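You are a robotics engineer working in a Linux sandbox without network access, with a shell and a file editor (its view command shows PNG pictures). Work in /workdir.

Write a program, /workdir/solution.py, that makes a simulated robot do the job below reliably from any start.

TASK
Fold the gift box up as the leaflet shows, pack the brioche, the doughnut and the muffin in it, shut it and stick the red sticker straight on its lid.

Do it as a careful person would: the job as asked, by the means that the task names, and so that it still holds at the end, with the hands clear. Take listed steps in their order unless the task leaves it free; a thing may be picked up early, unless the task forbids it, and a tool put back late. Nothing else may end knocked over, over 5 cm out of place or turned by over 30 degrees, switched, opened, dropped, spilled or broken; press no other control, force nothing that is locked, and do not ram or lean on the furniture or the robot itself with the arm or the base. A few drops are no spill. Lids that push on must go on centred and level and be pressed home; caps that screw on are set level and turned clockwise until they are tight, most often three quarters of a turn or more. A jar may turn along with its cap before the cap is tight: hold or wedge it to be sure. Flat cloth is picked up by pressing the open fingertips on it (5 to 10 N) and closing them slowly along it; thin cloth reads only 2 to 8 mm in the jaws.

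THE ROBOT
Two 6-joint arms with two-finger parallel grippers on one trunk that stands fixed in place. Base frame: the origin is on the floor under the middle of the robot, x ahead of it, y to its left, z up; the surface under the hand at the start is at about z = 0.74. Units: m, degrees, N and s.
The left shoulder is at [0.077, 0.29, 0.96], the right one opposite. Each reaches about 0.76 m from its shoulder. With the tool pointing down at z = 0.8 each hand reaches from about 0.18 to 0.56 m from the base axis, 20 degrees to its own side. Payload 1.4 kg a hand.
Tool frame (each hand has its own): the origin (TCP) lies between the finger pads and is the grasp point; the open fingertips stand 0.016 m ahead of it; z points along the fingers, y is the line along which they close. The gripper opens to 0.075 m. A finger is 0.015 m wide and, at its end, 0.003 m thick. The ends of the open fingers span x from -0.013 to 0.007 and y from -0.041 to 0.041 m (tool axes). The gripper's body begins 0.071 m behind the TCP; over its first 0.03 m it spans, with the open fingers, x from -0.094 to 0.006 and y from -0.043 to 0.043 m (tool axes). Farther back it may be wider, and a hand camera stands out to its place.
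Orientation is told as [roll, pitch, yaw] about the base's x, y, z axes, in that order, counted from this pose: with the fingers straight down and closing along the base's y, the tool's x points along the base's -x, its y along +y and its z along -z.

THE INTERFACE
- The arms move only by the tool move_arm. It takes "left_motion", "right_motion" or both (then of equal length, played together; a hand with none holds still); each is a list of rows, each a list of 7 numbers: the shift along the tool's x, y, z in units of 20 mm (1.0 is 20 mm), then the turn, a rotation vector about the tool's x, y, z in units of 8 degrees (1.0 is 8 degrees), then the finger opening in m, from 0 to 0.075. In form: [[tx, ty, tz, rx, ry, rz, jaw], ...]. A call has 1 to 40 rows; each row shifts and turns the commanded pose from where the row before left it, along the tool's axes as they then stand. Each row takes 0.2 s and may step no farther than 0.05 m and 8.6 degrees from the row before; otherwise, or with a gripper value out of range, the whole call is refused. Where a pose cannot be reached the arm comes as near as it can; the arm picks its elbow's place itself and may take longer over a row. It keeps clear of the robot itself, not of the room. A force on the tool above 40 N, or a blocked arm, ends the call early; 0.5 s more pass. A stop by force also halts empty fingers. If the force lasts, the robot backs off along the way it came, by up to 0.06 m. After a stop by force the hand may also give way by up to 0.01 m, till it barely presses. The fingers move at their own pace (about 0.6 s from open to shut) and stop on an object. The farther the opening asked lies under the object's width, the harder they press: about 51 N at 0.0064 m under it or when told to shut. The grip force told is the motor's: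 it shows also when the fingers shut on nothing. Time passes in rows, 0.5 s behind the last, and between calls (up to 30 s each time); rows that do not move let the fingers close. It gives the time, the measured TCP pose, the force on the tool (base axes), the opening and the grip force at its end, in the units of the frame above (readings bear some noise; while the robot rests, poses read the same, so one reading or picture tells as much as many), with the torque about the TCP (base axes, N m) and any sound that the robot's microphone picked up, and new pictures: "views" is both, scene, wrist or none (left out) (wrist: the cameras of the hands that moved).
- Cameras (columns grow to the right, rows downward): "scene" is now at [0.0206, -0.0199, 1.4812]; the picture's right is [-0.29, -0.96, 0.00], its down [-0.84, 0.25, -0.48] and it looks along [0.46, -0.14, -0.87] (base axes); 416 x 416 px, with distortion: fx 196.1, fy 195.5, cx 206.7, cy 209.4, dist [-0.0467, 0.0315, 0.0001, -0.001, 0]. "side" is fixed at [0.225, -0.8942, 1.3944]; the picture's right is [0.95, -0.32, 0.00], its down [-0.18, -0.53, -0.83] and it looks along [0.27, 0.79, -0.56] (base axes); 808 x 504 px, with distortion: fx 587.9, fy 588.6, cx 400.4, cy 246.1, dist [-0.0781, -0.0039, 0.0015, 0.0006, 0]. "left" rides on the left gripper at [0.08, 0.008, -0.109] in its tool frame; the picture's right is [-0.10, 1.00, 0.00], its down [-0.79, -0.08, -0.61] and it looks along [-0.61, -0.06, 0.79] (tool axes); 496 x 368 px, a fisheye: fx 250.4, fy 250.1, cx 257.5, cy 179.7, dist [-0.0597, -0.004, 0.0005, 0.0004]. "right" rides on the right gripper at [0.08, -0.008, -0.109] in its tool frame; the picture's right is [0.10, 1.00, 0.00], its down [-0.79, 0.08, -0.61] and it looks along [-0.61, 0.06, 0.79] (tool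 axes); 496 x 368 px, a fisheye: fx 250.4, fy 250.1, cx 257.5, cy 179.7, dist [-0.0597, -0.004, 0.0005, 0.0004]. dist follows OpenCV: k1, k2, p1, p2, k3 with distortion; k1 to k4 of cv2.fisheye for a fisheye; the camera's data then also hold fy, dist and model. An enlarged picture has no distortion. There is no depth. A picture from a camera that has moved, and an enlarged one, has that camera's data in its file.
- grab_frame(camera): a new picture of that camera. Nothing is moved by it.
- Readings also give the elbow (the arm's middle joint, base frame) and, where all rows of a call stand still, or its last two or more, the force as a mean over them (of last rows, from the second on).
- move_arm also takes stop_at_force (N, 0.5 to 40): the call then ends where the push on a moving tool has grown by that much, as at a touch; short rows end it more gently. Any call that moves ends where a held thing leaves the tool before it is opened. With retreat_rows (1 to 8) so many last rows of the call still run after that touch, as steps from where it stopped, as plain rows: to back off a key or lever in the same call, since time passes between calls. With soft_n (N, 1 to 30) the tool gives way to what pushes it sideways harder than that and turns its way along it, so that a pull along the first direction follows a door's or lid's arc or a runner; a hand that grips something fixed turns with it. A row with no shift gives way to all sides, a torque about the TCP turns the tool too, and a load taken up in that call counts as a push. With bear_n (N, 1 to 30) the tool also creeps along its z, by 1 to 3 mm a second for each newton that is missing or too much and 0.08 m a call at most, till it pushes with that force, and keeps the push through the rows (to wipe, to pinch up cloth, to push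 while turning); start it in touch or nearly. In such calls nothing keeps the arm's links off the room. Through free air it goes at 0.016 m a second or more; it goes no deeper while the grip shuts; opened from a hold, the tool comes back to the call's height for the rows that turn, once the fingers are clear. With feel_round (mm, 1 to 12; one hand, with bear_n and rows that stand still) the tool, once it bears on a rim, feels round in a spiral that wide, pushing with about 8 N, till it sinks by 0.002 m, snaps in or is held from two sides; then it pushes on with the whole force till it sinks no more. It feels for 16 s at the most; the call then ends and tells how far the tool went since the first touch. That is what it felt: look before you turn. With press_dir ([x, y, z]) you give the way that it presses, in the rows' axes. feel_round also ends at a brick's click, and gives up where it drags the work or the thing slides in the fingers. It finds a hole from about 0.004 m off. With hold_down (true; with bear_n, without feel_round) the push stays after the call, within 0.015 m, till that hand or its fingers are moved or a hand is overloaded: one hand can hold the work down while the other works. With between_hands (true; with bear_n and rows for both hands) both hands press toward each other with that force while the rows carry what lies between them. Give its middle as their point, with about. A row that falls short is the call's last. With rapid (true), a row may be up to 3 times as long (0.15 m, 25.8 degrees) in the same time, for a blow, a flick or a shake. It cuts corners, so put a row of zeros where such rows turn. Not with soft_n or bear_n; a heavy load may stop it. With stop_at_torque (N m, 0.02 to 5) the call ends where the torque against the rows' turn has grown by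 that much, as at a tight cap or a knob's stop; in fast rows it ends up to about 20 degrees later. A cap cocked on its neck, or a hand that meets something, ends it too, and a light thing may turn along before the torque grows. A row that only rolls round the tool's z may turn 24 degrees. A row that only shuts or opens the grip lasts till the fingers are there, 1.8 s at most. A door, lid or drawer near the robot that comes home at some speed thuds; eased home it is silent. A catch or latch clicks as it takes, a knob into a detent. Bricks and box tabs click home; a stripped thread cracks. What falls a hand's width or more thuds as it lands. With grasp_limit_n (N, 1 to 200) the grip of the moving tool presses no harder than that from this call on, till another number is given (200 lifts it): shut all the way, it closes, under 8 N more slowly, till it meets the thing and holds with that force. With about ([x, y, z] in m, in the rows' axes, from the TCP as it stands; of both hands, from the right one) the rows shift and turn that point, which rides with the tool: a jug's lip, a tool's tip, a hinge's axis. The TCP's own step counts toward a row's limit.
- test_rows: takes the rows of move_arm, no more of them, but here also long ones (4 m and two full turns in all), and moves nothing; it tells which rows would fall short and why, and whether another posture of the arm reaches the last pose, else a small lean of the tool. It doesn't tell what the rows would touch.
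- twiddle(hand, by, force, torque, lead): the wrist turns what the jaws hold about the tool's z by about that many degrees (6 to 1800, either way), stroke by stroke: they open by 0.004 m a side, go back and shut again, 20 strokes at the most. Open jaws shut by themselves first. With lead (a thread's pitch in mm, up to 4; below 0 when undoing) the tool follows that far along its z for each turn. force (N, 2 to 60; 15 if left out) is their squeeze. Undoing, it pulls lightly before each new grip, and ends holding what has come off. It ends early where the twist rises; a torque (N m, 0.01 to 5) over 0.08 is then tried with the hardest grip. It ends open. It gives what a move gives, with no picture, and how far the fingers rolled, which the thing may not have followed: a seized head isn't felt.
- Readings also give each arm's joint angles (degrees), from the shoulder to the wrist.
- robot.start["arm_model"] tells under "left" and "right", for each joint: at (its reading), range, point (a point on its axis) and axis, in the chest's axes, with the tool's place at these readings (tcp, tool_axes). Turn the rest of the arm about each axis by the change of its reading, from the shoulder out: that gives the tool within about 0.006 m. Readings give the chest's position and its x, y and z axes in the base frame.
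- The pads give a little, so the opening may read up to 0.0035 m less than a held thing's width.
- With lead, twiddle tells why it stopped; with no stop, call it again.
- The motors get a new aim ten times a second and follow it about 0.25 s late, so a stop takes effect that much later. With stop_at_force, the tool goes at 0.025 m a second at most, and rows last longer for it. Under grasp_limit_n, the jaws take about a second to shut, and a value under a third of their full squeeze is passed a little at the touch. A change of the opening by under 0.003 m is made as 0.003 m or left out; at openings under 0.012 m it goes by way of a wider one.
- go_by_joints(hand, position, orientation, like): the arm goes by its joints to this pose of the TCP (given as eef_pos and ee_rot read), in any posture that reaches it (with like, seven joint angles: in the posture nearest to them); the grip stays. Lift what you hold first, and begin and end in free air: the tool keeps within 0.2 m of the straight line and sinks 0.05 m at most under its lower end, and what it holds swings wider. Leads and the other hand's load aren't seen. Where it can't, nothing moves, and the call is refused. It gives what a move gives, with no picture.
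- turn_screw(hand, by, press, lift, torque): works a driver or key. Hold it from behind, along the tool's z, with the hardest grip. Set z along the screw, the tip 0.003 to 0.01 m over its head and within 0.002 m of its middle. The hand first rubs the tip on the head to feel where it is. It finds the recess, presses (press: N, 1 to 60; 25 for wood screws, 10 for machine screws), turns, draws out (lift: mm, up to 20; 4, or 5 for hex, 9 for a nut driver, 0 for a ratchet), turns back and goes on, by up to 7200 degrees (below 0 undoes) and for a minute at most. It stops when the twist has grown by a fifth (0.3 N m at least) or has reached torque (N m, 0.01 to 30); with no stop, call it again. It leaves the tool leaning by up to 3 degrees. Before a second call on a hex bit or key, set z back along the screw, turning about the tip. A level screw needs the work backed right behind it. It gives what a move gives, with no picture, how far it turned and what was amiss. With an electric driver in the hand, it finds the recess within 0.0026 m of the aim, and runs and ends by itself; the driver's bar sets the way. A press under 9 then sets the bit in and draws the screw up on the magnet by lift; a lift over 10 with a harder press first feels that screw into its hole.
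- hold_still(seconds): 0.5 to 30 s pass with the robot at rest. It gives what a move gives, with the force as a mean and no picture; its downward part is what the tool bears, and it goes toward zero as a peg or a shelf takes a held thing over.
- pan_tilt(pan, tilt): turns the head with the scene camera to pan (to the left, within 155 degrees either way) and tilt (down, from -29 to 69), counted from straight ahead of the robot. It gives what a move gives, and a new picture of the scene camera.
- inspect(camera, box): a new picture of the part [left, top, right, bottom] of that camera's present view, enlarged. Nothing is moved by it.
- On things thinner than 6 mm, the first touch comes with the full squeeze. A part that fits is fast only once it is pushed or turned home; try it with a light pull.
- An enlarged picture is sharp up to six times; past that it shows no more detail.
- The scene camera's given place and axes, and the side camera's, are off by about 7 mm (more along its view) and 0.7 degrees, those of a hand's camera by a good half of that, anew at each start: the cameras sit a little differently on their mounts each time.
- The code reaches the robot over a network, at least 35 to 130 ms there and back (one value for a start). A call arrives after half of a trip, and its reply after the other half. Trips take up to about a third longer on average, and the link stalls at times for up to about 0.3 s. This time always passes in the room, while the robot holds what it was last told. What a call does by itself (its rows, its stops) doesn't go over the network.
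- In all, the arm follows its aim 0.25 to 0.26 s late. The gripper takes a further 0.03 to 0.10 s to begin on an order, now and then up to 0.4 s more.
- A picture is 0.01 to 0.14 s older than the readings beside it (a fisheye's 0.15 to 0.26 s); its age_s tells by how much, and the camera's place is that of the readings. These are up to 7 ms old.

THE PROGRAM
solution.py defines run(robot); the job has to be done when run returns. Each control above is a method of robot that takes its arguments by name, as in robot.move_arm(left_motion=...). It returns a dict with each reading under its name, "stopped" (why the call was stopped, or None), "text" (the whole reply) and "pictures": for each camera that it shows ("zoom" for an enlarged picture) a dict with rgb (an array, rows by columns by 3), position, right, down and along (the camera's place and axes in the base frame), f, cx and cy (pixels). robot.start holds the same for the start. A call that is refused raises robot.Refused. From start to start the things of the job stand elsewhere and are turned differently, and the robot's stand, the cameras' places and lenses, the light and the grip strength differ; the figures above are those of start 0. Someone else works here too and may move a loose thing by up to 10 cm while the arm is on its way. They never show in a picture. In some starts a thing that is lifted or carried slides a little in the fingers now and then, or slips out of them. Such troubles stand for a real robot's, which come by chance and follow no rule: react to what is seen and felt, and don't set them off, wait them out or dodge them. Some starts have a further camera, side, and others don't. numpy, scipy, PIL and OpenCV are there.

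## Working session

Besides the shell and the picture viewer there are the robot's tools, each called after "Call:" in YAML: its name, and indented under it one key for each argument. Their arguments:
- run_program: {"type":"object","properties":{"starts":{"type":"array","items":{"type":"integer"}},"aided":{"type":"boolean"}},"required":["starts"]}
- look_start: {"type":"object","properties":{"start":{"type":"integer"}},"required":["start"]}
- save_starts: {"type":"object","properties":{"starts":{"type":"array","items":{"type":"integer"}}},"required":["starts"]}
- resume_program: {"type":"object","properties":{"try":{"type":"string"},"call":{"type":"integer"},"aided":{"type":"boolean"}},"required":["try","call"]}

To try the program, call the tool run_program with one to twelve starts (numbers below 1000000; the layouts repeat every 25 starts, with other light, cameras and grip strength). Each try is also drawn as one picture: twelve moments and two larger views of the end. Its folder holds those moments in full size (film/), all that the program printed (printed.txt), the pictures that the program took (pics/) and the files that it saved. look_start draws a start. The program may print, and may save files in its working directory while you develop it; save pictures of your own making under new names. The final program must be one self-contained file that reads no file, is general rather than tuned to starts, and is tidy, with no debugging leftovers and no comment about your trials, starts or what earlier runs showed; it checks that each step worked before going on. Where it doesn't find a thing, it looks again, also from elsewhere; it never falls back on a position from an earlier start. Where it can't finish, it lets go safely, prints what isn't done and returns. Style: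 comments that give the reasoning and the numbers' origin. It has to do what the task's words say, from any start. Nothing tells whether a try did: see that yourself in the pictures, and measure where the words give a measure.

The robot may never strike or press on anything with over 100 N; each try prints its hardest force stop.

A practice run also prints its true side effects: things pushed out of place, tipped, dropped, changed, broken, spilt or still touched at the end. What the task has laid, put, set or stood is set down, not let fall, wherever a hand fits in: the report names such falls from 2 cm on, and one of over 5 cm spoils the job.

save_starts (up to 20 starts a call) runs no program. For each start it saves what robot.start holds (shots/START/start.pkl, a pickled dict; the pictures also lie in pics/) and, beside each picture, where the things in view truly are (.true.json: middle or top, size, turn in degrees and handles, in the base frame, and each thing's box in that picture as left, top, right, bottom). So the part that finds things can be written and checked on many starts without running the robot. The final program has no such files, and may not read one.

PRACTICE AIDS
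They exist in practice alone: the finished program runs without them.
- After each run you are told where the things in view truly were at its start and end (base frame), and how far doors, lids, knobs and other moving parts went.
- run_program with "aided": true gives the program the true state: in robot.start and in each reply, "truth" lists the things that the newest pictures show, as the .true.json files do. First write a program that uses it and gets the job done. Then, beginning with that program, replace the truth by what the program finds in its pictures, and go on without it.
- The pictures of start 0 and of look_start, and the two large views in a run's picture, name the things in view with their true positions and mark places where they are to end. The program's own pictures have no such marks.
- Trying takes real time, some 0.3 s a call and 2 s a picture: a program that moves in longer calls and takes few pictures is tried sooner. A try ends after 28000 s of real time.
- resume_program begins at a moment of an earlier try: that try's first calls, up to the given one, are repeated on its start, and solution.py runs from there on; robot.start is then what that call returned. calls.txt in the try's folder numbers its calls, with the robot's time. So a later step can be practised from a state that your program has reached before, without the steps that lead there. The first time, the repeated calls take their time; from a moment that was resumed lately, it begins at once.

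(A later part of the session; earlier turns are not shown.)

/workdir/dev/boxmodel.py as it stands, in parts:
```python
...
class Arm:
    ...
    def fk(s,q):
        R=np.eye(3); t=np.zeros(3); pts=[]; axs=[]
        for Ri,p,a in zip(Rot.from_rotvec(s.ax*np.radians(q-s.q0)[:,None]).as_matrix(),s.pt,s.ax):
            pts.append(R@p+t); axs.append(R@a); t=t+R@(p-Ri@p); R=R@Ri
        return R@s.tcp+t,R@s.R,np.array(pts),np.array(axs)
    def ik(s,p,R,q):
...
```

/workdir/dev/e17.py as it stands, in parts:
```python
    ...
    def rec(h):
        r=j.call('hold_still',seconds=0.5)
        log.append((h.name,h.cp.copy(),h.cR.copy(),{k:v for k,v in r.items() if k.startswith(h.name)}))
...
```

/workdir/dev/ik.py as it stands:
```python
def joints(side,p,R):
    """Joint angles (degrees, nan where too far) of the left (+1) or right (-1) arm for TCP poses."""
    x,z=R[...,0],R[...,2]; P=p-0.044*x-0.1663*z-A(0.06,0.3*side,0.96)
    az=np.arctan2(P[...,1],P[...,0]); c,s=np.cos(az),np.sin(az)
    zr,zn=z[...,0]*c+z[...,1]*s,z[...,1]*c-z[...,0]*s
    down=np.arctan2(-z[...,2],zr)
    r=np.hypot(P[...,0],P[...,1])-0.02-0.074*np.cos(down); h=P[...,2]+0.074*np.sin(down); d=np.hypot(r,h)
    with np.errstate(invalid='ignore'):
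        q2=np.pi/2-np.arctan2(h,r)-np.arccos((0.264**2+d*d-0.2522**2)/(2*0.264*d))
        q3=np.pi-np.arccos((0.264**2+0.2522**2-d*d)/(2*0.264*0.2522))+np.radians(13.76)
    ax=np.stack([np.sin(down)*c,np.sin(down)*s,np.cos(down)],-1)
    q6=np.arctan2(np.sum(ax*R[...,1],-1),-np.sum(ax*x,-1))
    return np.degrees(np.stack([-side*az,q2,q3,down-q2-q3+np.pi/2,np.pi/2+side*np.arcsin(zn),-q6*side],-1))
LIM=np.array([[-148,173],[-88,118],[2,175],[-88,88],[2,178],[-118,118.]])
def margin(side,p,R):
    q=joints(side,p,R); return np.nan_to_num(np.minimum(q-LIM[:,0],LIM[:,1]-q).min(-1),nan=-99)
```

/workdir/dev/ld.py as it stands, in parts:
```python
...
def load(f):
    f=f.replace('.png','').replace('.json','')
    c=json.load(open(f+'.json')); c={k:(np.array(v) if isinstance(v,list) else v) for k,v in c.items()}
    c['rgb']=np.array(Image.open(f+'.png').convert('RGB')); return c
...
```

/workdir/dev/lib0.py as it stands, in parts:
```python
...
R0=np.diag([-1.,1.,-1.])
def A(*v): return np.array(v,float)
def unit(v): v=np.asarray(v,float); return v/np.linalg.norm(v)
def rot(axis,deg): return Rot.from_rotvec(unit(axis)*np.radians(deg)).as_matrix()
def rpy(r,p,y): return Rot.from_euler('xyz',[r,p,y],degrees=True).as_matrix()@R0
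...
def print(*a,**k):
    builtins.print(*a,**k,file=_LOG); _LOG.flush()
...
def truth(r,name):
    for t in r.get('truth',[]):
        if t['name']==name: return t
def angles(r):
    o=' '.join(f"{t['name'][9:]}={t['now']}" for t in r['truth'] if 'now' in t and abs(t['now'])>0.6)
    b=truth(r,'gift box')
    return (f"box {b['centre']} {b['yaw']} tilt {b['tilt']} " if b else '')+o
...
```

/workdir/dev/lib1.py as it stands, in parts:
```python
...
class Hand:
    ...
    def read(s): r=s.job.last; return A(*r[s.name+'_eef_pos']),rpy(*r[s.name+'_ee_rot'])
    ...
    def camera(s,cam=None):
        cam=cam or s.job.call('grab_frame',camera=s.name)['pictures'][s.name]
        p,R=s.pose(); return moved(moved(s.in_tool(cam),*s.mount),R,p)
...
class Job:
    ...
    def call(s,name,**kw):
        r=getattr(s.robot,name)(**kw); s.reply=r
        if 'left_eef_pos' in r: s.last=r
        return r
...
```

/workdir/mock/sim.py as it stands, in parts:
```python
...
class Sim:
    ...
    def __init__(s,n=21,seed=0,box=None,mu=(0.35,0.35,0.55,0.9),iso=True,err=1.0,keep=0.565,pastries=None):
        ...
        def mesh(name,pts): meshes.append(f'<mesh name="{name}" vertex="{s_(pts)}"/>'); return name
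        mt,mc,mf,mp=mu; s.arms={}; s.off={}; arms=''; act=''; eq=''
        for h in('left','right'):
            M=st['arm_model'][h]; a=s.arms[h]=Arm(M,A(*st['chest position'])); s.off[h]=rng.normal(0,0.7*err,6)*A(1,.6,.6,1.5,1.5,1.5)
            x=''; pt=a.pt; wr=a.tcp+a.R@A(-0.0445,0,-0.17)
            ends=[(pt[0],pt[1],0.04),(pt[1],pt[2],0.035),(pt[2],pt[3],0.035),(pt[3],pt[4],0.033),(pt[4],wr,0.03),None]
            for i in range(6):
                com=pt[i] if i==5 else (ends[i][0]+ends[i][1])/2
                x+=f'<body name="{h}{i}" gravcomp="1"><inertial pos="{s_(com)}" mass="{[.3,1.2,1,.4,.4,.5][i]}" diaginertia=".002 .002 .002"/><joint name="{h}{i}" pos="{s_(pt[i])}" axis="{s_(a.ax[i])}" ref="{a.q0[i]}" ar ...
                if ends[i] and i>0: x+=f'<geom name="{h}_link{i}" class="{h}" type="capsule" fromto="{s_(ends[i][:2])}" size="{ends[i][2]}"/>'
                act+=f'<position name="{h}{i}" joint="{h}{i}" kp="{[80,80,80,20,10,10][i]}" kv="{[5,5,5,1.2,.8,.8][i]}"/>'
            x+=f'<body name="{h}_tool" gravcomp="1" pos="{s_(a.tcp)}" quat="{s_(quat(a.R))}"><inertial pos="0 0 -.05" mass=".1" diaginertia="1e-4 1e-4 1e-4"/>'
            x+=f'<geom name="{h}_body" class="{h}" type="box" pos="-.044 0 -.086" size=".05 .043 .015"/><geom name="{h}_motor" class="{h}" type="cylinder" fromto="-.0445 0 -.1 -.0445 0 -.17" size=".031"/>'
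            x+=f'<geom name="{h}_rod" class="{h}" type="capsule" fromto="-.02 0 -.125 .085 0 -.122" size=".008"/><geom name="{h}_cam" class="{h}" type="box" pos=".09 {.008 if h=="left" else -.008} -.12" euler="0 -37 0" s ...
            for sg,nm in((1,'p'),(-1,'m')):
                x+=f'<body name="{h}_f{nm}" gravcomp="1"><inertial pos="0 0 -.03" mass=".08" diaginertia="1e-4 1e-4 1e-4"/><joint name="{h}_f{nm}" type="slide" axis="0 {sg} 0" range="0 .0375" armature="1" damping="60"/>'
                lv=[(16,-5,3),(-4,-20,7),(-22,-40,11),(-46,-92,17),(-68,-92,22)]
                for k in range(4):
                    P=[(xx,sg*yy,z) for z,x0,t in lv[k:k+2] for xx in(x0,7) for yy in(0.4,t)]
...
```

View /workdir/dev/m.png

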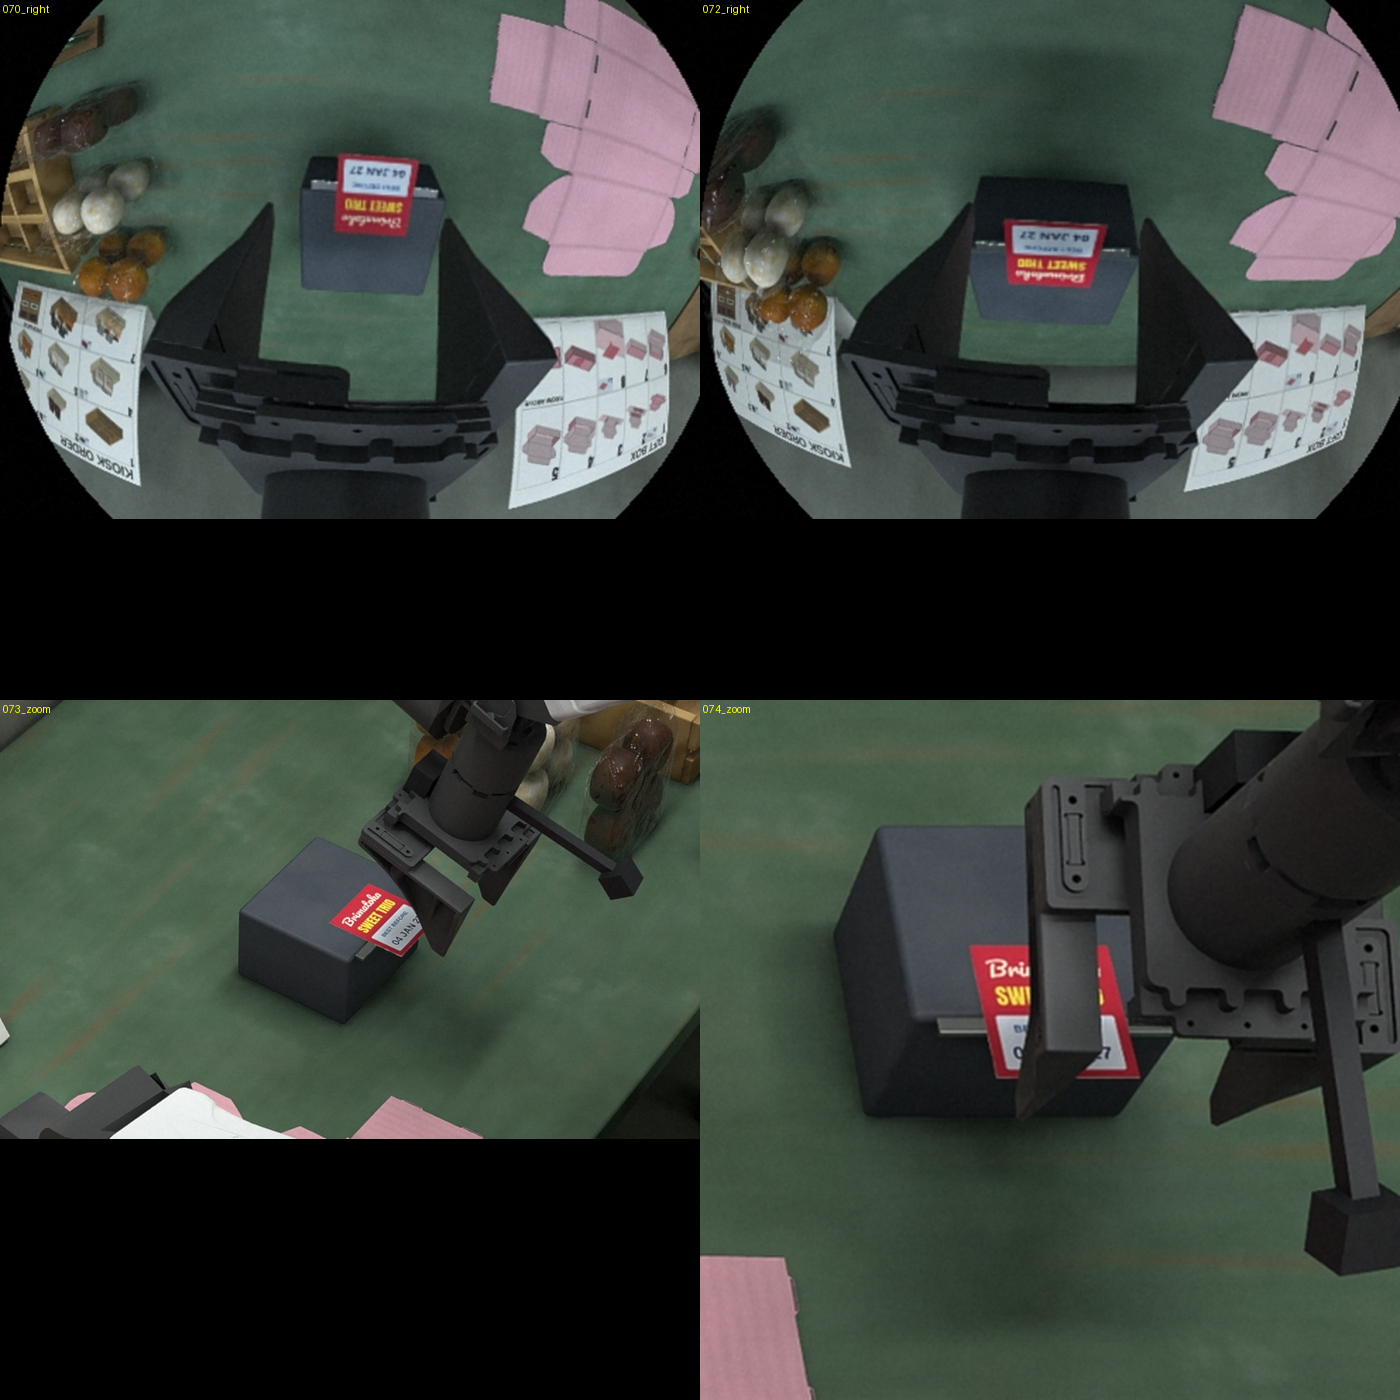

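```bash
cd /workdir && cat > dev/a7.py <<'E'
import pickle,numpy as np
src=open('dev/lib0.py').read().split('import builtins')[0]; exec(src); exec(open('dev/boxmodel.py').read())
st=pickle.load(open('shots/21/start.pkl','rb')); a=Arm(st['arm_model']['left'],A(*st['chest position']))
X=[];Y=[]
for f in('runs/025_start21/rec.pkl','runs/025_start6/rec.pkl'):
    for h,cp,cR,r in pickle.load(open(f,'rb')):
        q=A(*r['left_joint angles'])[[0,1,3,4,5,6]]; p,R,pts,axs=a.fk(q)
        pr=A(*r['left_eef_pos']); Rr=rpy(*r['left_ee_rot'])
        J=np.r_[np.cross(axs,p-pts).T,axs.T]
        dq=np.linalg.solve(J,np.r_[cp-pr,Rot.from_matrix(cR@Rr.T).as_rotvec()])
        F=np.r_[r.get('left_mean force',r['left_contact_force']),r['left_ft_torque']]; tau=-J.T@F
        X.append(dq);Y.append(tau)
        if '21' in f: print(((cp-pr)*1000).round(0),np.degrees(dq).round(1),F[:3],tau.round(2))
X=np.array(X);Y=np.array(Y)
for i in range(6):
    k=np.polyfit(X[:,i],Y[:,i],1); print(i,k,np.std(Y[:,i]-np.polyval(k,X[:,i])))
print(r.keys())
E
python3 dev/a7.py
```

```text
[-0. -1. -1.] [ 0.1  0.5 -0.6  0.3 -0.2  0.3] [-0.74  0.47  0.09] [-0.06 -0.1  -0.26 -0.21  0.02  0.03]
[ -2.   1. -11.] [-0.   1.2  0.5 -1.3 -0.1  0.1] [0.48 0.22 4.87] [0.17 2.16 1.15 0.01 0.17 0.05]
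[ -1.   1. -21.] [-0.1  2.3  0.9 -2.6  0.   0.1] [-0.82  1.89  7.41] [ 0.41  2.81  0.94 -0.55  0.19  0.07]
[ -1.   2. -34.] [ 0.   3.8  1.4 -4.7  0.3  0.2] [-0.83  3.02 11.92] [ 0.79  4.64  1.68 -0.75  0.29  0.11]
[ 11.  -0. -34.] [-0.2  3.5  0.8 -6.2  1.7  0.8] [-2.5   2.65 12.04] [ 0.13  4.46  1.26 -1.15  0.56  0.2 ]
[ -4.  17. -34.] [-0.8  3.2  2.6 -3.3  2.2 -0. ] [ 0.32 -3.   13.33] [-0.94  5.55  3.03 -0.17  0.43 -0.13]
[-16.   2. -34.] [ 1.1  3.5  2.2 -2.8  0.4  1.3] [ 2.03  2.72 13.55] [ 1.42  5.67  2.82 -0.2   0.12  0.12]
[ -3.   1. -20.] [ 0.2  2.2  0.9 -2.4  0.4  0.4] [-0.84  2.02  6.54] [ 0.41  2.46  0.76 -0.52  0.13  0.11]
[ 2. -2.  5.] [ 0.2 -0.3 -0.6  0.5  0.4  0.2] [ 0.   -0.09 -0.39] [-0.04 -0.14 -0.05  0.04  0.08  0.01]
[ 0. -1.  2.] [ 0.1 -0.2 -0.1  0.  -0.1  0.4] [ 0.47 -0.19 -0.29] [ 0.05 -0.08  0.07  0.08 -0.05 -0.  ]
[ -3.   1. -13.] [ 0.1  1.6  0.4 -1.3 -0.1  0.3] [-1.34  1.08  6.65] [ 0.02  2.6   1.05 -0.06  0.12  0.03]
[ -2.   1. -22.] [ 0.1  2.9  0.6 -2.7  0.1  0.4] [-2.72  2.79 10.24] [ 0.27  3.73  1.12 -0.41  0.18  0.04]
[ -3.   2. -36.] [ 0.2  4.5  1.2 -4.9  0.5  0.6] [-4.82  5.07 16.61] [ 0.49  5.93  1.58 -0.8   0.22  0.11]
[  5.   3. -36.] [-0.   4.3  1.4 -6.2  1.5  0.9] [-5.16  3.94 15.62] [-0.01  5.65  1.48 -0.89  0.48  0.19]
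[-10.  20. -35.] [-0.2  3.2  2.5 -2.   3.5  0.4] [ 0.14  0.57 15.17] [ 0.16  5.75  2.94 -0.05  0.73  0.01]
[-22.   4. -36.] [ 1.8  3.6  2.6 -2.5  1.4  1.3] [ 2.59  4.82 16.92] [ 2.15  6.27  3.11 -0.2   0.01  0.06]
[ -9.   3. -21.] [ 0.8  2.7  0.3 -0.7  1.2  0.3] [-1.49  2.59  8.14] [ 0.52  3.08  1.07 -0.18 -0.01  0.02]
[ 3. -1.  4.] [ 0.2 -0.4 -0.4  0.3  0.7  0.3] [ 0.29 -0.1  -0.06] [ 0.05  0.02  0.09  0.06 -0.01 -0.01]
[ 0. -2.  3.] [ 0.2 -0.4 -0.1 -0.   0.  -0.4] [ 0.18 -0.24 -0.32] [-0.01 -0.1   0.01  0.03  0.03 -0.03]
[ -4.   2. -15.] [ 0.1  2.   0.5 -1.4 -0.  -0.4] [-0.81  1.21  4.34] [ 0.14  1.57  0.55 -0.06 -0.03  0.03]
[ -4.   2. -24.] [ 0.1  3.3  0.8 -2.9  0.1 -0.2] [-3.6   3.59 12.3 ] [ 0.1   4.29  1.19 -0.37  0.06  0.06]
[ -4.   3. -38.] [ 0.1  5.2  1.3 -5.2  0.1  0.3] [-6.49  6.14 20.33] [ 0.04  6.97  1.73 -0.74  0.15  0.15]
[  1.   7. -38.] [-0.4  5.1  1.2 -5.3  1.2  0.8] [-6.43  4.47 18.35] [-0.52  6.53  1.78 -0.63  0.4   0.14]
[-13.  26. -39.] [-0.9  3.9  2.7 -1.4  1.3  0.2] [-5.3  -2.22 17.91] [-2.06  6.55  3.07  0.13  0.11 -0.02]
[-24.  10. -38.] [ 0.7  4.1  1.7  0.  -1.   1.6] [-3.07  4.78 15.01] [ 0.61  5.55  1.93  0.04 -0.2   0.04]
[-12.   8. -24.] [-0.   3.1  0.1  0.8 -0.8  0.3] [-2.05  2.26  7.74] [ 0.12  2.83  0.91 -0.08 -0.03  0.03]
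[ 1. -3.  4.] [-0.  -0.4 -0.3  0.1 -0.5  0.1] [ 0.19 -0.14 -0.28] [ 0.02 -0.08  0.02  0.04  0.   -0.02]
0 [61.8847  0.2024] 0.34356504933588605
1 [34.6269  2.9421] 3.0127356892969517
2 [6.6583 1.8512] 1.3170900745555278
3 [ 3.6561 -0.1144] 0.393635340076946
4 [6.6313 0.1239] 0.13734829938551543
5 [5.0889 0.0322] 0.08163005832898369
dict_keys(['left_eef_pos', 'left_ee_rot', 'left_contact_force', 'left_mean force', 'left_ft_torque', 'left_gripper_width', 'left_grasp_force', 'left_joint angles', 'left_elbow'])
```

```bash
cd /workdir && sed -i 's/kp="{\[80,80,80,20,10,10\]\[i\]}" kv="{\[5,5,5,1.2,.8,.8\]\[i\]}"/kp="{[80,80,80,10,10,10][i]}" kv="{[5,5,5,1,1,1][i]}"/; s/\[.6,.9,.9,.12,.12,.08\]/[.4,.7,.7,.09,.09,.07]/' mock/sim.py
cat > dev/a8.py <<'E'
import pickle,numpy as np,itertools
src=open('dev/lib0.py').read().split('import builtins')[0]; exec(src); exec(open('dev/ik.py').read())
def frame(z,y):
    z=unit(z); y=unit(np.asarray(y,float)-z*np.dot(y,z)); return np.stack([np.cross(y,z),y,z],1)
PTS=np.array([(x,y,z) for x in(-94,7) for y in(-43,43) for z in(-71,-101)]+[(106,0,-115),(90,16,-120),(90,-16,-120),(-92,0,-46),(-44,0,-200)])/1000
def pose(H,th,al,be,psi,v,flip):
    B=rot([0,0,1],th); d=lambda a:A(-np.cos(np.radians(a)),0,np.sin(np.radians(a)))
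    p=0.104*d(al)+0.040*d(al+be)+A(0,v,0)
    b=np.cos(np.radians(psi))*d(al+be)+np.sin(np.radians(psi))*A(0,1,0)
    R=frame(-b,flip*d(al+be+90))
    return A(*H,0.74)+B@p,B@R
for th in(-15,0,15,30,45):
  for flip in(1,-1):
   for psi in(0,30,45,60):
    out=[]
    for hx in(0.30,0.35,0.40,0.45):
      best=(-99,0)
      for hy in(-0.1,-0.05,0,0.05):
       for v in(0,0.05,0.09):
        mm=[]
        for al,bes in((0,(50,70,90)),(45,(10,30,50)),(90,(0,20,40)),(120,(0,15)),(150,(0,))):
            m=-99
            for be in bes:
                p,R=pose((hx,hy),th,al,be,psi,v,flip); P=p+PTS@R.T
                if P[:,2].min()>0.75: m=max(m,margin(1,p,R))
            mm.append(m)
        if min(mm)>best[0]: best=(round(min(mm)),hy,v,int(np.argmin(mm)))
      out.append(best)
    if max(o[0] for o in out)>-5: print(th,flip,psi,out)
E
python3 dev/a8.py
```

```text
15 1 45 [(19, -0.1, 0.09, 4), (-99, 0), (-99, 0), (-99, 0)]
30 1 30 [(24, -0.1, 0.09, 4), (17, -0.1, 0.09, 4), (-99, 0), (-99, 0)]
30 1 45 [(23, -0.1, 0, 4), (22, -0.1, 0, 4), (21, -0.1, 0, 4), (19, -0.1, 0.09, 4)]
45 1 0 [(9, -0.1, 0.09, 4), (-9, -0.1, 0.09, 4), (-99, 0), (-99, 0)]
45 1 30 [(28, 0.05, 0.09, 4), (26, -0.1, 0, 4), (25, 0, 0.09, 4), (24, -0.1, 0.05, 4)]
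45 1 45 [(32, -0.1, 0, 4), (30, -0.1, 0, 4), (29, -0.1, 0, 4), (28, -0.1, 0, 4)]
```

```bash
mkdir -p /workdir/src && cd /workdir && cat > src/a_geometry.py <<'E'
import cv2
import numpy as np
from scipy.spatial import cKDTree
from scipy.spatial.transform import Rotation

TABLE = 0.74
U, V, W = np.eye(3)


class Trouble(Exception):
    """A step did not go as it should; the caller looks again and retries, or gives up."""


# ---------------------------------------------------------------- geometry

def vec(*values):
    return np.array(values, float)


def unit(v):
    v = np.asarray(v, float)
    return v / np.linalg.norm(v, axis=-1, keepdims=True)


def sin(degrees):
    return np.sin(np.radians(degrees))


def cos(degrees):
    return np.cos(np.radians(degrees))


def turn(rotvec):
    return Rotation.from_rotvec(rotvec).as_matrix()


def rotvec(R):
    return Rotation.from_matrix(R).as_rotvec()


def rot(axis, degrees):
    return turn(unit(axis) * np.radians(degrees))


def heading(R):
    return np.degrees(np.arctan2(R[1, 0], R[0, 0]))


def wrap(degrees):
    return (degrees + 180) % 360 - 180


def tool(body, jaws):
    """Tool axes for a hand whose body lies in one direction and whose jaws close along another."""
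    z = -unit(body)
    y = unit(jaws - z * np.dot(jaws, z))
    return np.stack([np.cross(y, z), y, z], 1)


# ---------------------------------------------------------------- the arms

# Lengths and ranges are those of robot.start["arm_model"]; side is +1 for left, -1 for right.
UPPER_ARM, FOREARM, WRIST, ELBOW_KINK = 0.264, 0.2522, 0.074, 13.76
TCP_FROM_WRIST = vec(0.044, 0, 0.1663)
# The elbow counts as at its end 10 degrees before the arm is straight.
JOINT_RANGE = np.array([[-148, 173], [-88, 118], [24, 175], [-88, 88], [2, 178], [-118, 118]])
# N m per radian: the torque that is read, over the lag of each joint behind its command.
JOINT_STIFFNESS = vec(80, 80, 80, 10, 10, 10)


def joints(side, p, R):
    """Joint angles for TCP poses, nan where they are too far away."""
    x, y, z = R[..., 0], R[..., 1], R[..., 2]
    at = p - R @ TCP_FROM_WRIST - vec(0.06, 0.3 * side, 0.96)
    swing = np.arctan2(at[..., 1], at[..., 0])
    c, s = np.cos(swing), np.sin(swing)
    dip = np.arctan2(-z[..., 2], z[..., 0] * c + z[..., 1] * s)
    out = np.hypot(at[..., 0], at[..., 1]) - 0.02 - WRIST * np.cos(dip)
    up = at[..., 2] + WRIST * np.sin(dip)
    d = np.hypot(out, up)
    with np.errstate(invalid="ignore"):
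        lift = np.arccos((UPPER_ARM**2 + d**2 - FOREARM**2) / (2 * UPPER_ARM * d))
        bend = np.arccos((d**2 - UPPER_ARM**2 - FOREARM**2) / (2 * UPPER_ARM * FOREARM))
        sideways = np.arcsin(z[..., 1] * c - z[..., 0] * s)
    shoulder = np.arctan2(out, up) - lift
    elbow = bend + np.radians(ELBOW_KINK)
    axis = np.stack([np.sin(dip) * c, np.sin(dip) * s, np.cos(dip)], -1)
    roll = np.arctan2(np.sum(axis * y, -1), -np.sum(axis * x, -1))
    return np.degrees(np.stack([-side * swing, shoulder, elbow, dip - shoulder - elbow + np.pi / 2,
                                np.pi / 2 + side * sideways, -side * roll], -1))


def forward(side, q):
    """TCP positions, tool axes, and the places of elbow and wrist joints, for joint angles."""
    q1, q2, q3, q4, q5, q6 = np.moveaxis(np.asarray(q, float)[..., None], -2, 0)
    out = cos(q1) * U - side * sin(q1) * V
    across = np.cross(W, out)
    elbow = vec(0.06, 0.3 * side, 0.96) + (0.02 + UPPER_ARM * sin(q2)) * out + UPPER_ARM * cos(q2) * W
    slope, dip = q2 + q3 - ELBOW_KINK, q2 + q3 + q4 - 90
    knuckle = elbow + FOREARM * (sin(slope) * out + cos(slope) * W)
    ahead = cos(dip) * out - sin(dip) * W
    wrist = knuckle + WRIST * ahead
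    z = sin(q5) * ahead - side * cos(q5) * across
    back = -sin(dip) * out - cos(dip) * W
    x = cos(q6) * back - side * sin(q6) * np.cross(z, back)
    R = np.stack([x, np.cross(z, x), z], -1)
    return wrist + R @ TCP_FROM_WRIST, R, (elbow, knuckle, wrist)


def jacobian(side, q):
    """Shift and turn of the TCP for a radian of each joint."""
    p, R, _ = forward(side, q + np.vstack([np.zeros(6), np.degrees(1e-4) * np.eye(6)]))
    return np.vstack([(p[1:] - p[0]).T, rotvec(R[1:] @ R[0].T).T]) / 1e-4


def joint_margin(q):
    margin = np.minimum(q - JOINT_RANGE[:, 0], JOINT_RANGE[:, 1] - q).min(-1)
    return np.nan_to_num(margin, nan=-99)


def hand_balls(jaw):
    """Balls (x, y, z, radius in the tool's axes) that cover fingers, body, motor and camera."""
    finger = [(1, 2, 11, 5), (-3, 3, 0, 8), (-8, 4, -16, 12), (-8, 6, -40, 14), (-34, 6, -36, 14),
              (-58, 8, -48, 14), (-82, 8, -56, 14), (-8, 8, -62, 14)]
    balls = [(x, k * (jaw * 500 + y), z, r) for x, y, z, r in finger for k in (-1, 1)]
    balls += [(x, y, -86, 19) for x in (-10, -44, -78) for y in (-27, 0, 27)]
    balls += [(-44, 0, z, 34) for z in (-115, -140, -166)]
    balls += [(20, 0, -124, 14), (50, 0, -123, 12), (90, 0, -120, 26)]
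    return np.array(balls) / 1000


def arm_balls(side, q, jaw):
    """Centres and radii of balls that cover the hand and the arm from the elbow on."""
    p, R, (elbow, knuckle, wrist) = forward(side, q)
    hand = hand_balls(jaw)
    centres = p[..., None, :] + np.einsum("...ij,nj->...ni", R, hand[:, :3])
    links = [knuckle + (wrist - knuckle) / 2]
    links += [knuckle + (elbow - knuckle) * k for k in np.linspace(0, 1, 6)]
    return np.concatenate([centres, np.stack(links, -2)], -2), np.r_[hand[:, 3], [0.04] * 7]


# ---------------------------------------------------------------- the blank

def blank_panels():
    """Each panel's parent, hinge and outline, in mm on the flat blank: u runs from the middle of
    the base towards the lid, v to the left. The outlines were measured in enlarged pictures."""
    def whole(half):
        return half + [(u, -v) for u, v in half[::-1]]

    panels = {
        "base": (None, None, whole([(-52, 115.7), (52, 115.7)])),
        "front": ("base", (0, -52), whole([(-52, 113.9), (-108.2, 113.9), (-108.2, 10.8),
                                           (-102.8, 9.5), (-99, 5.6), (-97.3, 0.5)])),
        "back": ("base", (0, 52), whole([(52, 113.9), (107.8, 113.9)])),
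        "lid": ("back", (0, 107.8), whole([(107.8, 108), (209.3, 108)])),
        "tuck": ("lid", (0, 209.3), whole([(209.3, 103.6), (239.2, 103.6), (245.8, 102.1),
                                           (253.3, 97.5), (258.4, 89.8), (260.2, 81)]))}
    ear = [(54.5, 113.5), (54.5, 158.7), (58, 162), (91, 162), (105, 137), (106.5, 113.5)]
    wing = [(110.3, 107.7), (111.3, 116.3), (114.5, 123.3), (120, 131), (130.5, 141),
            (140.2, 148.2), (153.5, 155.8), (187.8, 155.8), (205.3, 107.7)]
    for side, s in SIDE_NAME.items():
        for name, parent, hinge, outline in (
                ("front_ear", "front", 113.5, [(-u, v) for u, v in ear]),
                ("back_ear", "back", 113.5, ear),
                ("outer", "base", 115.7, [(-53, 115.7), (-53, 171.8), (53, 171.8), (53, 115.7)]),
                ("top", "outer" + s, 171.8, [(-50, 171.8), (-49.8, 176.4), (49.8, 176.4), (50, 171.8)]),
                ("inner", "top" + s, 176.4, [(-49.8, 176.4), (-47, 231.8), (47, 231.8), (49.8, 176.4)]),
                ("wing", "lid", 107.7, wing)):
            panels[name + s] = (parent, (1, side * hinge), [(u, side * v) for u, v in outline])
    return panels


SIDE_NAME = {1: "_left", -1: "_right"}
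PANELS = blank_panels()
HINGES = list(PANELS)[1:]


def panel_mask(outline):
    """The panel on a grid of half millimetres, 275 mm each way from the middle of the base."""
    mask = np.zeros((1100, 1100), np.uint8)
    cv2.fillPoly(mask, [np.round((np.array(outline)[:, ::-1] + 275) * 2).astype(np.int32)], 1)
    return mask.astype(bool)


MASKS = {name: panel_mask(outline) for name, (_, _, outline) in PANELS.items()}
SURFACE = {name: (np.argwhere(mask[::12, ::12, None]) * 6 - vec(275, 275, 0)) / 1000
           for name, mask in MASKS.items()}


def panel_frames(angles):
    """For each panel, the turn and shift that take it from the flat blank to the folded box."""
    frames = {"base": (np.eye(3), vec(0, 0, 0.00075))}
    for name in HINGES:
        parent, (axis, at), _ = PANELS[name]
        angle = angles.get(name, 0) * np.sign(at)
        R = np.eye(3)
        R[axis, axis] = R[2, 2] = cos(angle)
        R[2, axis], R[axis, 2] = sin(angle), -sin(angle)
        pivot = np.eye(3)[axis] * at / 1000
        parent_R, parent_t = frames[parent]
        frames[name] = (parent_R @ R, parent_t + parent_R @ (pivot - R @ pivot))
    return frames


class Box:
    """Where the box stands (R, p) and how far each hinge is folded."""

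    def __init__(self, R, p, angles=()):
        self.R, self.p = R, p
        self.angles = {**dict.fromkeys(HINGES, 0.0), **dict(angles)}

    def world(self, mm):
        return self.p + np.asarray(mm) @ self.R.T / 1000

    def local(self, p):
        return (p - self.p) @ self.R * 1000

    def on(self, panel, u, v, lift=0, **angles):
        """Where a point of the flat blank is now, in mm in the box's axes."""
        R, t = panel_frames({**self.angles, **angles})[panel]
        return R @ vec(u, v, lift) + t * 1000

    def surface(self):
        frames = panel_frames(self.angles)
        points = np.vstack([SURFACE[name] @ R.T + t for name, (R, t) in frames.items()])
        return self.world(points * 1000)
E
cat > src/c_hand.py <<'E'


# ---------------------------------------------------------------- moving a hand

class Aim:
    """A true pose of the TCP, the opening, and the force and torque that the hand is to exert."""

    def __init__(self, p, R, jaw, wrench=np.zeros(6)):
        self.p, self.R, self.jaw, self.wrench = p, R, jaw, wrench

    def moved(self, shift):
        return Aim(self.p + shift, self.R, self.jaw)

    def backed(self, distance):
        return self.moved(-distance * self.R[:, 2])

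    def opened(self, jaw):
        return Aim(self.p, self.R, jaw, self.wrench)


def fingertip(jaw, finger):
    """The end of the +y or -y finger's inner face (0: midway), in the tool's axes."""
    return vec(0.001, finger * jaw / 2, 0.016)


def aim(box, tip, R, jaw, finger=0, push=(0, 0, 0)):
    """The aim that puts a fingertip at tip; tip and jaw in mm, all in the box's axes."""
    R, force = box.R @ R, box.R @ np.asarray(push, float)
    lever = R @ fingertip(jaw / 1000, finger)
    return Aim(box.world(tip) - lever, R, jaw / 1000, np.r_[force, np.cross(lever, force)])


def between(p0, R0, p1, R1, step, degrees):
    """Evenly spaced poses from the first (left out) to the second."""
    swing = rotvec(R0.T @ R1)
    count = int(max(np.linalg.norm(p1 - p0) / step, np.degrees(np.linalg.norm(swing)) / degrees)) + 1
    return [(p0 + (p1 - p0) * k, R0 @ turn(swing * k)) for k in np.arange(1, count + 1) / count]


class Hand:
    """One arm. It makes up for the soft joints and for the gap between reading and truth."""

    def __init__(self, job, side):
        self.job, self.side = job, side
        self.name = SIDE_NAME[side][1:]
        self.command = self.reading()
        self.jaw = float(np.clip(self.width(), 0, 0.075))
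        self.limit = 200
        self.lag = np.zeros(6)
        # What the camera has shown of the reading's error: six joint offsets, then a shift and turn.
        self.error = np.zeros(12)
        self.doubt = np.diag(np.r_[[0.02] * 6, [0.006] * 3, [0.012] * 3]**2)
        self.mount = np.eye(3), np.zeros(3)
        self.goal = Aim(*self.pose(), self.jaw)

    def value(self, key):
        return self.job.state[f"{self.name}_{key}"]

    def reading(self):
        R = Rotation.from_euler("xyz", self.value("ee_rot"), degrees=True).as_matrix()
        return vec(*self.value("eef_pos")), R @ np.diag([-1, 1, -1])

    def q(self):
        return np.delete(self.value("joint angles"), 2)

    def width(self):
        return self.value("gripper_width")

    def force(self):
        return vec(*self.value("contact_force"))

    def error_map(self, q):
        return np.hstack([jacobian(self.side, q), np.eye(6)])

    def pose(self):
        p, R = self.reading()
        twist = self.error_map(self.q()) @ self.error
        return p + twist[:3], turn(twist[3:]) @ R

    def tip(self, finger=0):
        """Where a fingertip is, in mm in the box's axes."""
        p, R = self.pose()
        return self.job.box.local(p + R @ fingertip(self.width(), finger))

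    def joints_for(self, goal):
        """The joint readings at which the tool is truly at the goal."""
        q = joints(self.side, goal.p, goal.R)
        for _ in range(2):
            if np.isnan(q).any():
                break
            twist = self.error_map(q) @ self.error
            q = joints(self.side, goal.p - twist[:3], turn(-twist[3:]) @ goal.R)
        if joint_margin(q) < -8:
            raise Trouble(f"the {self.name} hand cannot reach")
        return q

    def command_for(self, goal):
        q = self.joints_for(goal)
        spring = jacobian(self.side, q).T @ goal.wrench / JOINT_STIFFNESS
        q = q + np.degrees(spring) + self.lag
        return forward(self.side, np.clip(q, JOINT_RANGE[:, 0] - [0, 0, 6, 0, 0, 0], JOINT_RANGE[:, 1]))[:2]

    def move(self, *goals, step=0.03, degrees=7.5, grip=None, wait=0):
        """Goes through the goals in straight lines. grip limits the squeeze; wait adds still rows."""
        rows = []
        p, R = self.command
        jaw = self.jaw
        for goal in goals:
            poses = between(p, R, *self.command_for(goal), step, degrees)
            for (p1, R1), opening in zip(poses, np.linspace(jaw, goal.jaw, len(poses) + 1)[1:]):
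                row = np.r_[(p1 - p) @ R / 0.02, np.degrees(rotvec(R.T @ R1)) / 8, np.clip(opening, 0, 0.075)]
                rows.append((row.tolist(), (p1, R1)))
                p, R = p1, R1
            jaw = goal.jaw
        rows += [([0] * 6 + rows[-1][0][6:], (p, R))] * wait
        self.limit = grip or self.limit
        self.goal = goals[-1]
        for start in range(0, len(rows), 40):
            part = rows[start:start + 40]
            reply = self.job.call("move_arm", grasp_limit_n=self.limit,
                                  **{self.name + "_motion": [row for row, _ in part]})
            self.command, self.jaw = part[-1][1], part[-1][0][6]
            if reply["stopped"] or "out of reach" in reply["text"]:
                # After a call that ended early, the next rows count from where the hand is.
                self.command, self.lag = self.reading(), np.zeros(6)
                self.goal = Aim(*self.pose(), self.jaw)
                raise Trouble(f"the {self.name} hand stopped: {reply['stopped'] or 'out of reach'}")

    def grip(self, jaw, limit=200):
        """Moves the fingers alone and waits for them; the opening is in mm."""
        self.limit, self.jaw = limit, jaw / 1000
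        self.goal = self.goal.opened(self.jaw)
        self.job.call("move_arm", grasp_limit_n=limit, **{self.name + "_motion": [[0] * 6 + [self.jaw]]})
        return self.width() * 1000

    def settle(self, tolerance=0.0015, rounds=3):
        """In free air, adds to the command what friction has kept each joint from doing."""
        for _ in range(rounds):
            if np.linalg.norm(self.pose()[0] - self.goal.p) < tolerance:
                break
            self.lag = np.clip(self.lag + self.joints_for(self.goal) - self.q(), -1.5, 1.5)
            self.move(self.goal)

    def travel(self, goal):
        """Goes by the joints to a goal in free air, by a detour where something is in the way."""
        self.lag = np.zeros(6)
        start, end = joints(self.side, *self.pose()), joints(self.side, goal.p, goal.R)
        if joint_margin(end) < -8:
            raise Trouble(f"the {self.name} hand cannot reach")
        start = self.q() if np.isnan(start).any() else start
        room, jaw = self.job.room(self), max(self.jaw, goal.jaw)

        def path(*stops):
            legs = []
            for a, b in zip(stops, stops[1:]):
                legs.append(np.linspace(a, b, int(np.abs(b - a).max() / 4) + 2)[1:])
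            return np.vstack(legs)

        def risk(q):
            # Whatever is nearer than 25 mm counts, the more the nearer.
            return np.sum(np.maximum(0.025 - room.clearance(self.side, q, jaw), 0)**2) * 1e4

        def via(q, shift):
            p, R, _ = forward(self.side, q)
            return joints(self.side, p + shift, R)

        best = path(start, end)
        cost = risk(best) + 0.05 * len(best)
        if risk(best) > 0.3:
            shifts = [vec(x, self.side * y, z) for x in (0, -0.07) for y in (0, 0.08) for z in (0, 0.05, 0.11)]
            starts, ends = [[v for v in (via(q, s) for s in shifts) if joint_margin(v) > -5] for q in (start, end)]
            for a in starts:
                for b in ends:
                    detour = path(start, a, b, end)
                    if 0.05 * len(detour) < cost and (total := risk(detour) + 0.05 * len(detour)) < cost:
                        best, cost = detour, total
        # Rows are thinned out to the longest that the robot takes, with some reserve.
        goals, last = [], self.pose()
        for p, R in zip(*forward(self.side, best)[:2]):
            if np.linalg.norm(p - last[0]) > 0.025 or np.linalg.norm(rotvec(last[1].T @ R)) > 0.07:
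                goals.append(Aim(p, R, goal.jaw))
                last = p, R
        self.move(*goals, goal, step=0.048, degrees=8.4)


class Room:
    """What a hand must keep clear of: the table, the robot's own plate, and points on things."""

    def __init__(self, points, balls=None):
        self.tree, self.balls = cKDTree(points), balls

    def clearance(self, side, q, jaw, table=True):
        centres, radii = arm_balls(side, q, jaw)
        centres = np.nan_to_num(centres)
        gap = self.tree.query(centres, distance_upper_bound=0.08)[0]
        if table:
            gap = np.minimum(gap, centres[..., 2] - TABLE)
        # The plate under the shoulders ends at x = 0.15 and lies between z = 0.845 and 0.90.
        outside = np.abs(centres - vec(0, 0, 0.872)) - vec(0.15, 0.42, 0.028)
        gap = np.minimum(gap, np.linalg.norm(np.maximum(outside, 0), axis=-1))
        if self.balls is not None:
            others, sizes = self.balls
            apart = np.linalg.norm(centres[..., None, :] - others, axis=-1) - sizes
            gap = np.minimum(gap, apart.min(-1))
        return (gap - radii).min(-1)
E
cat > dev/a9.py <<'E'
import pickle
exec(open('src/a_geometry.py').read())
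st=pickle.load(open('shots/21/start.pkl','rb'))
for side,n in((1,'left'),(-1,'right')):
    q=np.delete(st[n+'_joint angles'],2); p,R,(e,k,w)=forward(side,q); print(p.round(4),st[n+'_eef_pos'],e.round(3),st[n+'_elbow'])
    q=np.random.uniform([-60,-20,30,-80,20,-110],[60,80,140,60,160,110],(2000,6)); p,R,_=forward(side,q); print(np.nanpercentile(np.abs(joints(side,p,R)-q).max(1),[50,80,95]))
print(jacobian(1,q[0]).round(2)); print({k:len(v) for k,v in SURFACE.items()})
E
python3 dev/a9.py
```

```text
[0.2916 0.1648 0.9873] [0.2912, 0.1647, 0.987] [0.108 0.276 1.222] [0.109, 0.276, 1.2219]
[3.73590048e-14 6.75015599e-14 1.27897692e-13]
[ 0.2861 -0.4284  0.9766] [0.286, -0.4288, 0.9765] [ 0.101 -0.319  1.223] [0.101, -0.3191, 1.2229]
[3.55271368e-14 6.39488462e-14 1.42108547e-13]
[[-0.17  0.56  0.31  0.19  0.04 -0.04]
 [-0.35 -0.08 -0.04 -0.03  0.12 -0.01]
 [ 0.   -0.35 -0.27 -0.05  0.12 -0.01]
 [-0.    0.14  0.14  0.14 -0.98 -0.06]
 [-0.    0.99  0.99  0.99  0.14  0.55]
 [-1.    0.    0.    0.    0.16 -0.83]]
{'base': 663, 'front': 374, 'back': 342, 'lid': 612, 'tuck': 306, 'front_ear_left': 60, 'back_ear_left': 68, 'outer_left': 162, 'top_left': 17, 'inner_left': 148, 'wing_left': 99, 'front_ear_right': 60, 'back_ear_right': 65, 'outer_right': 162, 'top_right': 17, 'inner_right': 148, 'wing_right': 93}
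```

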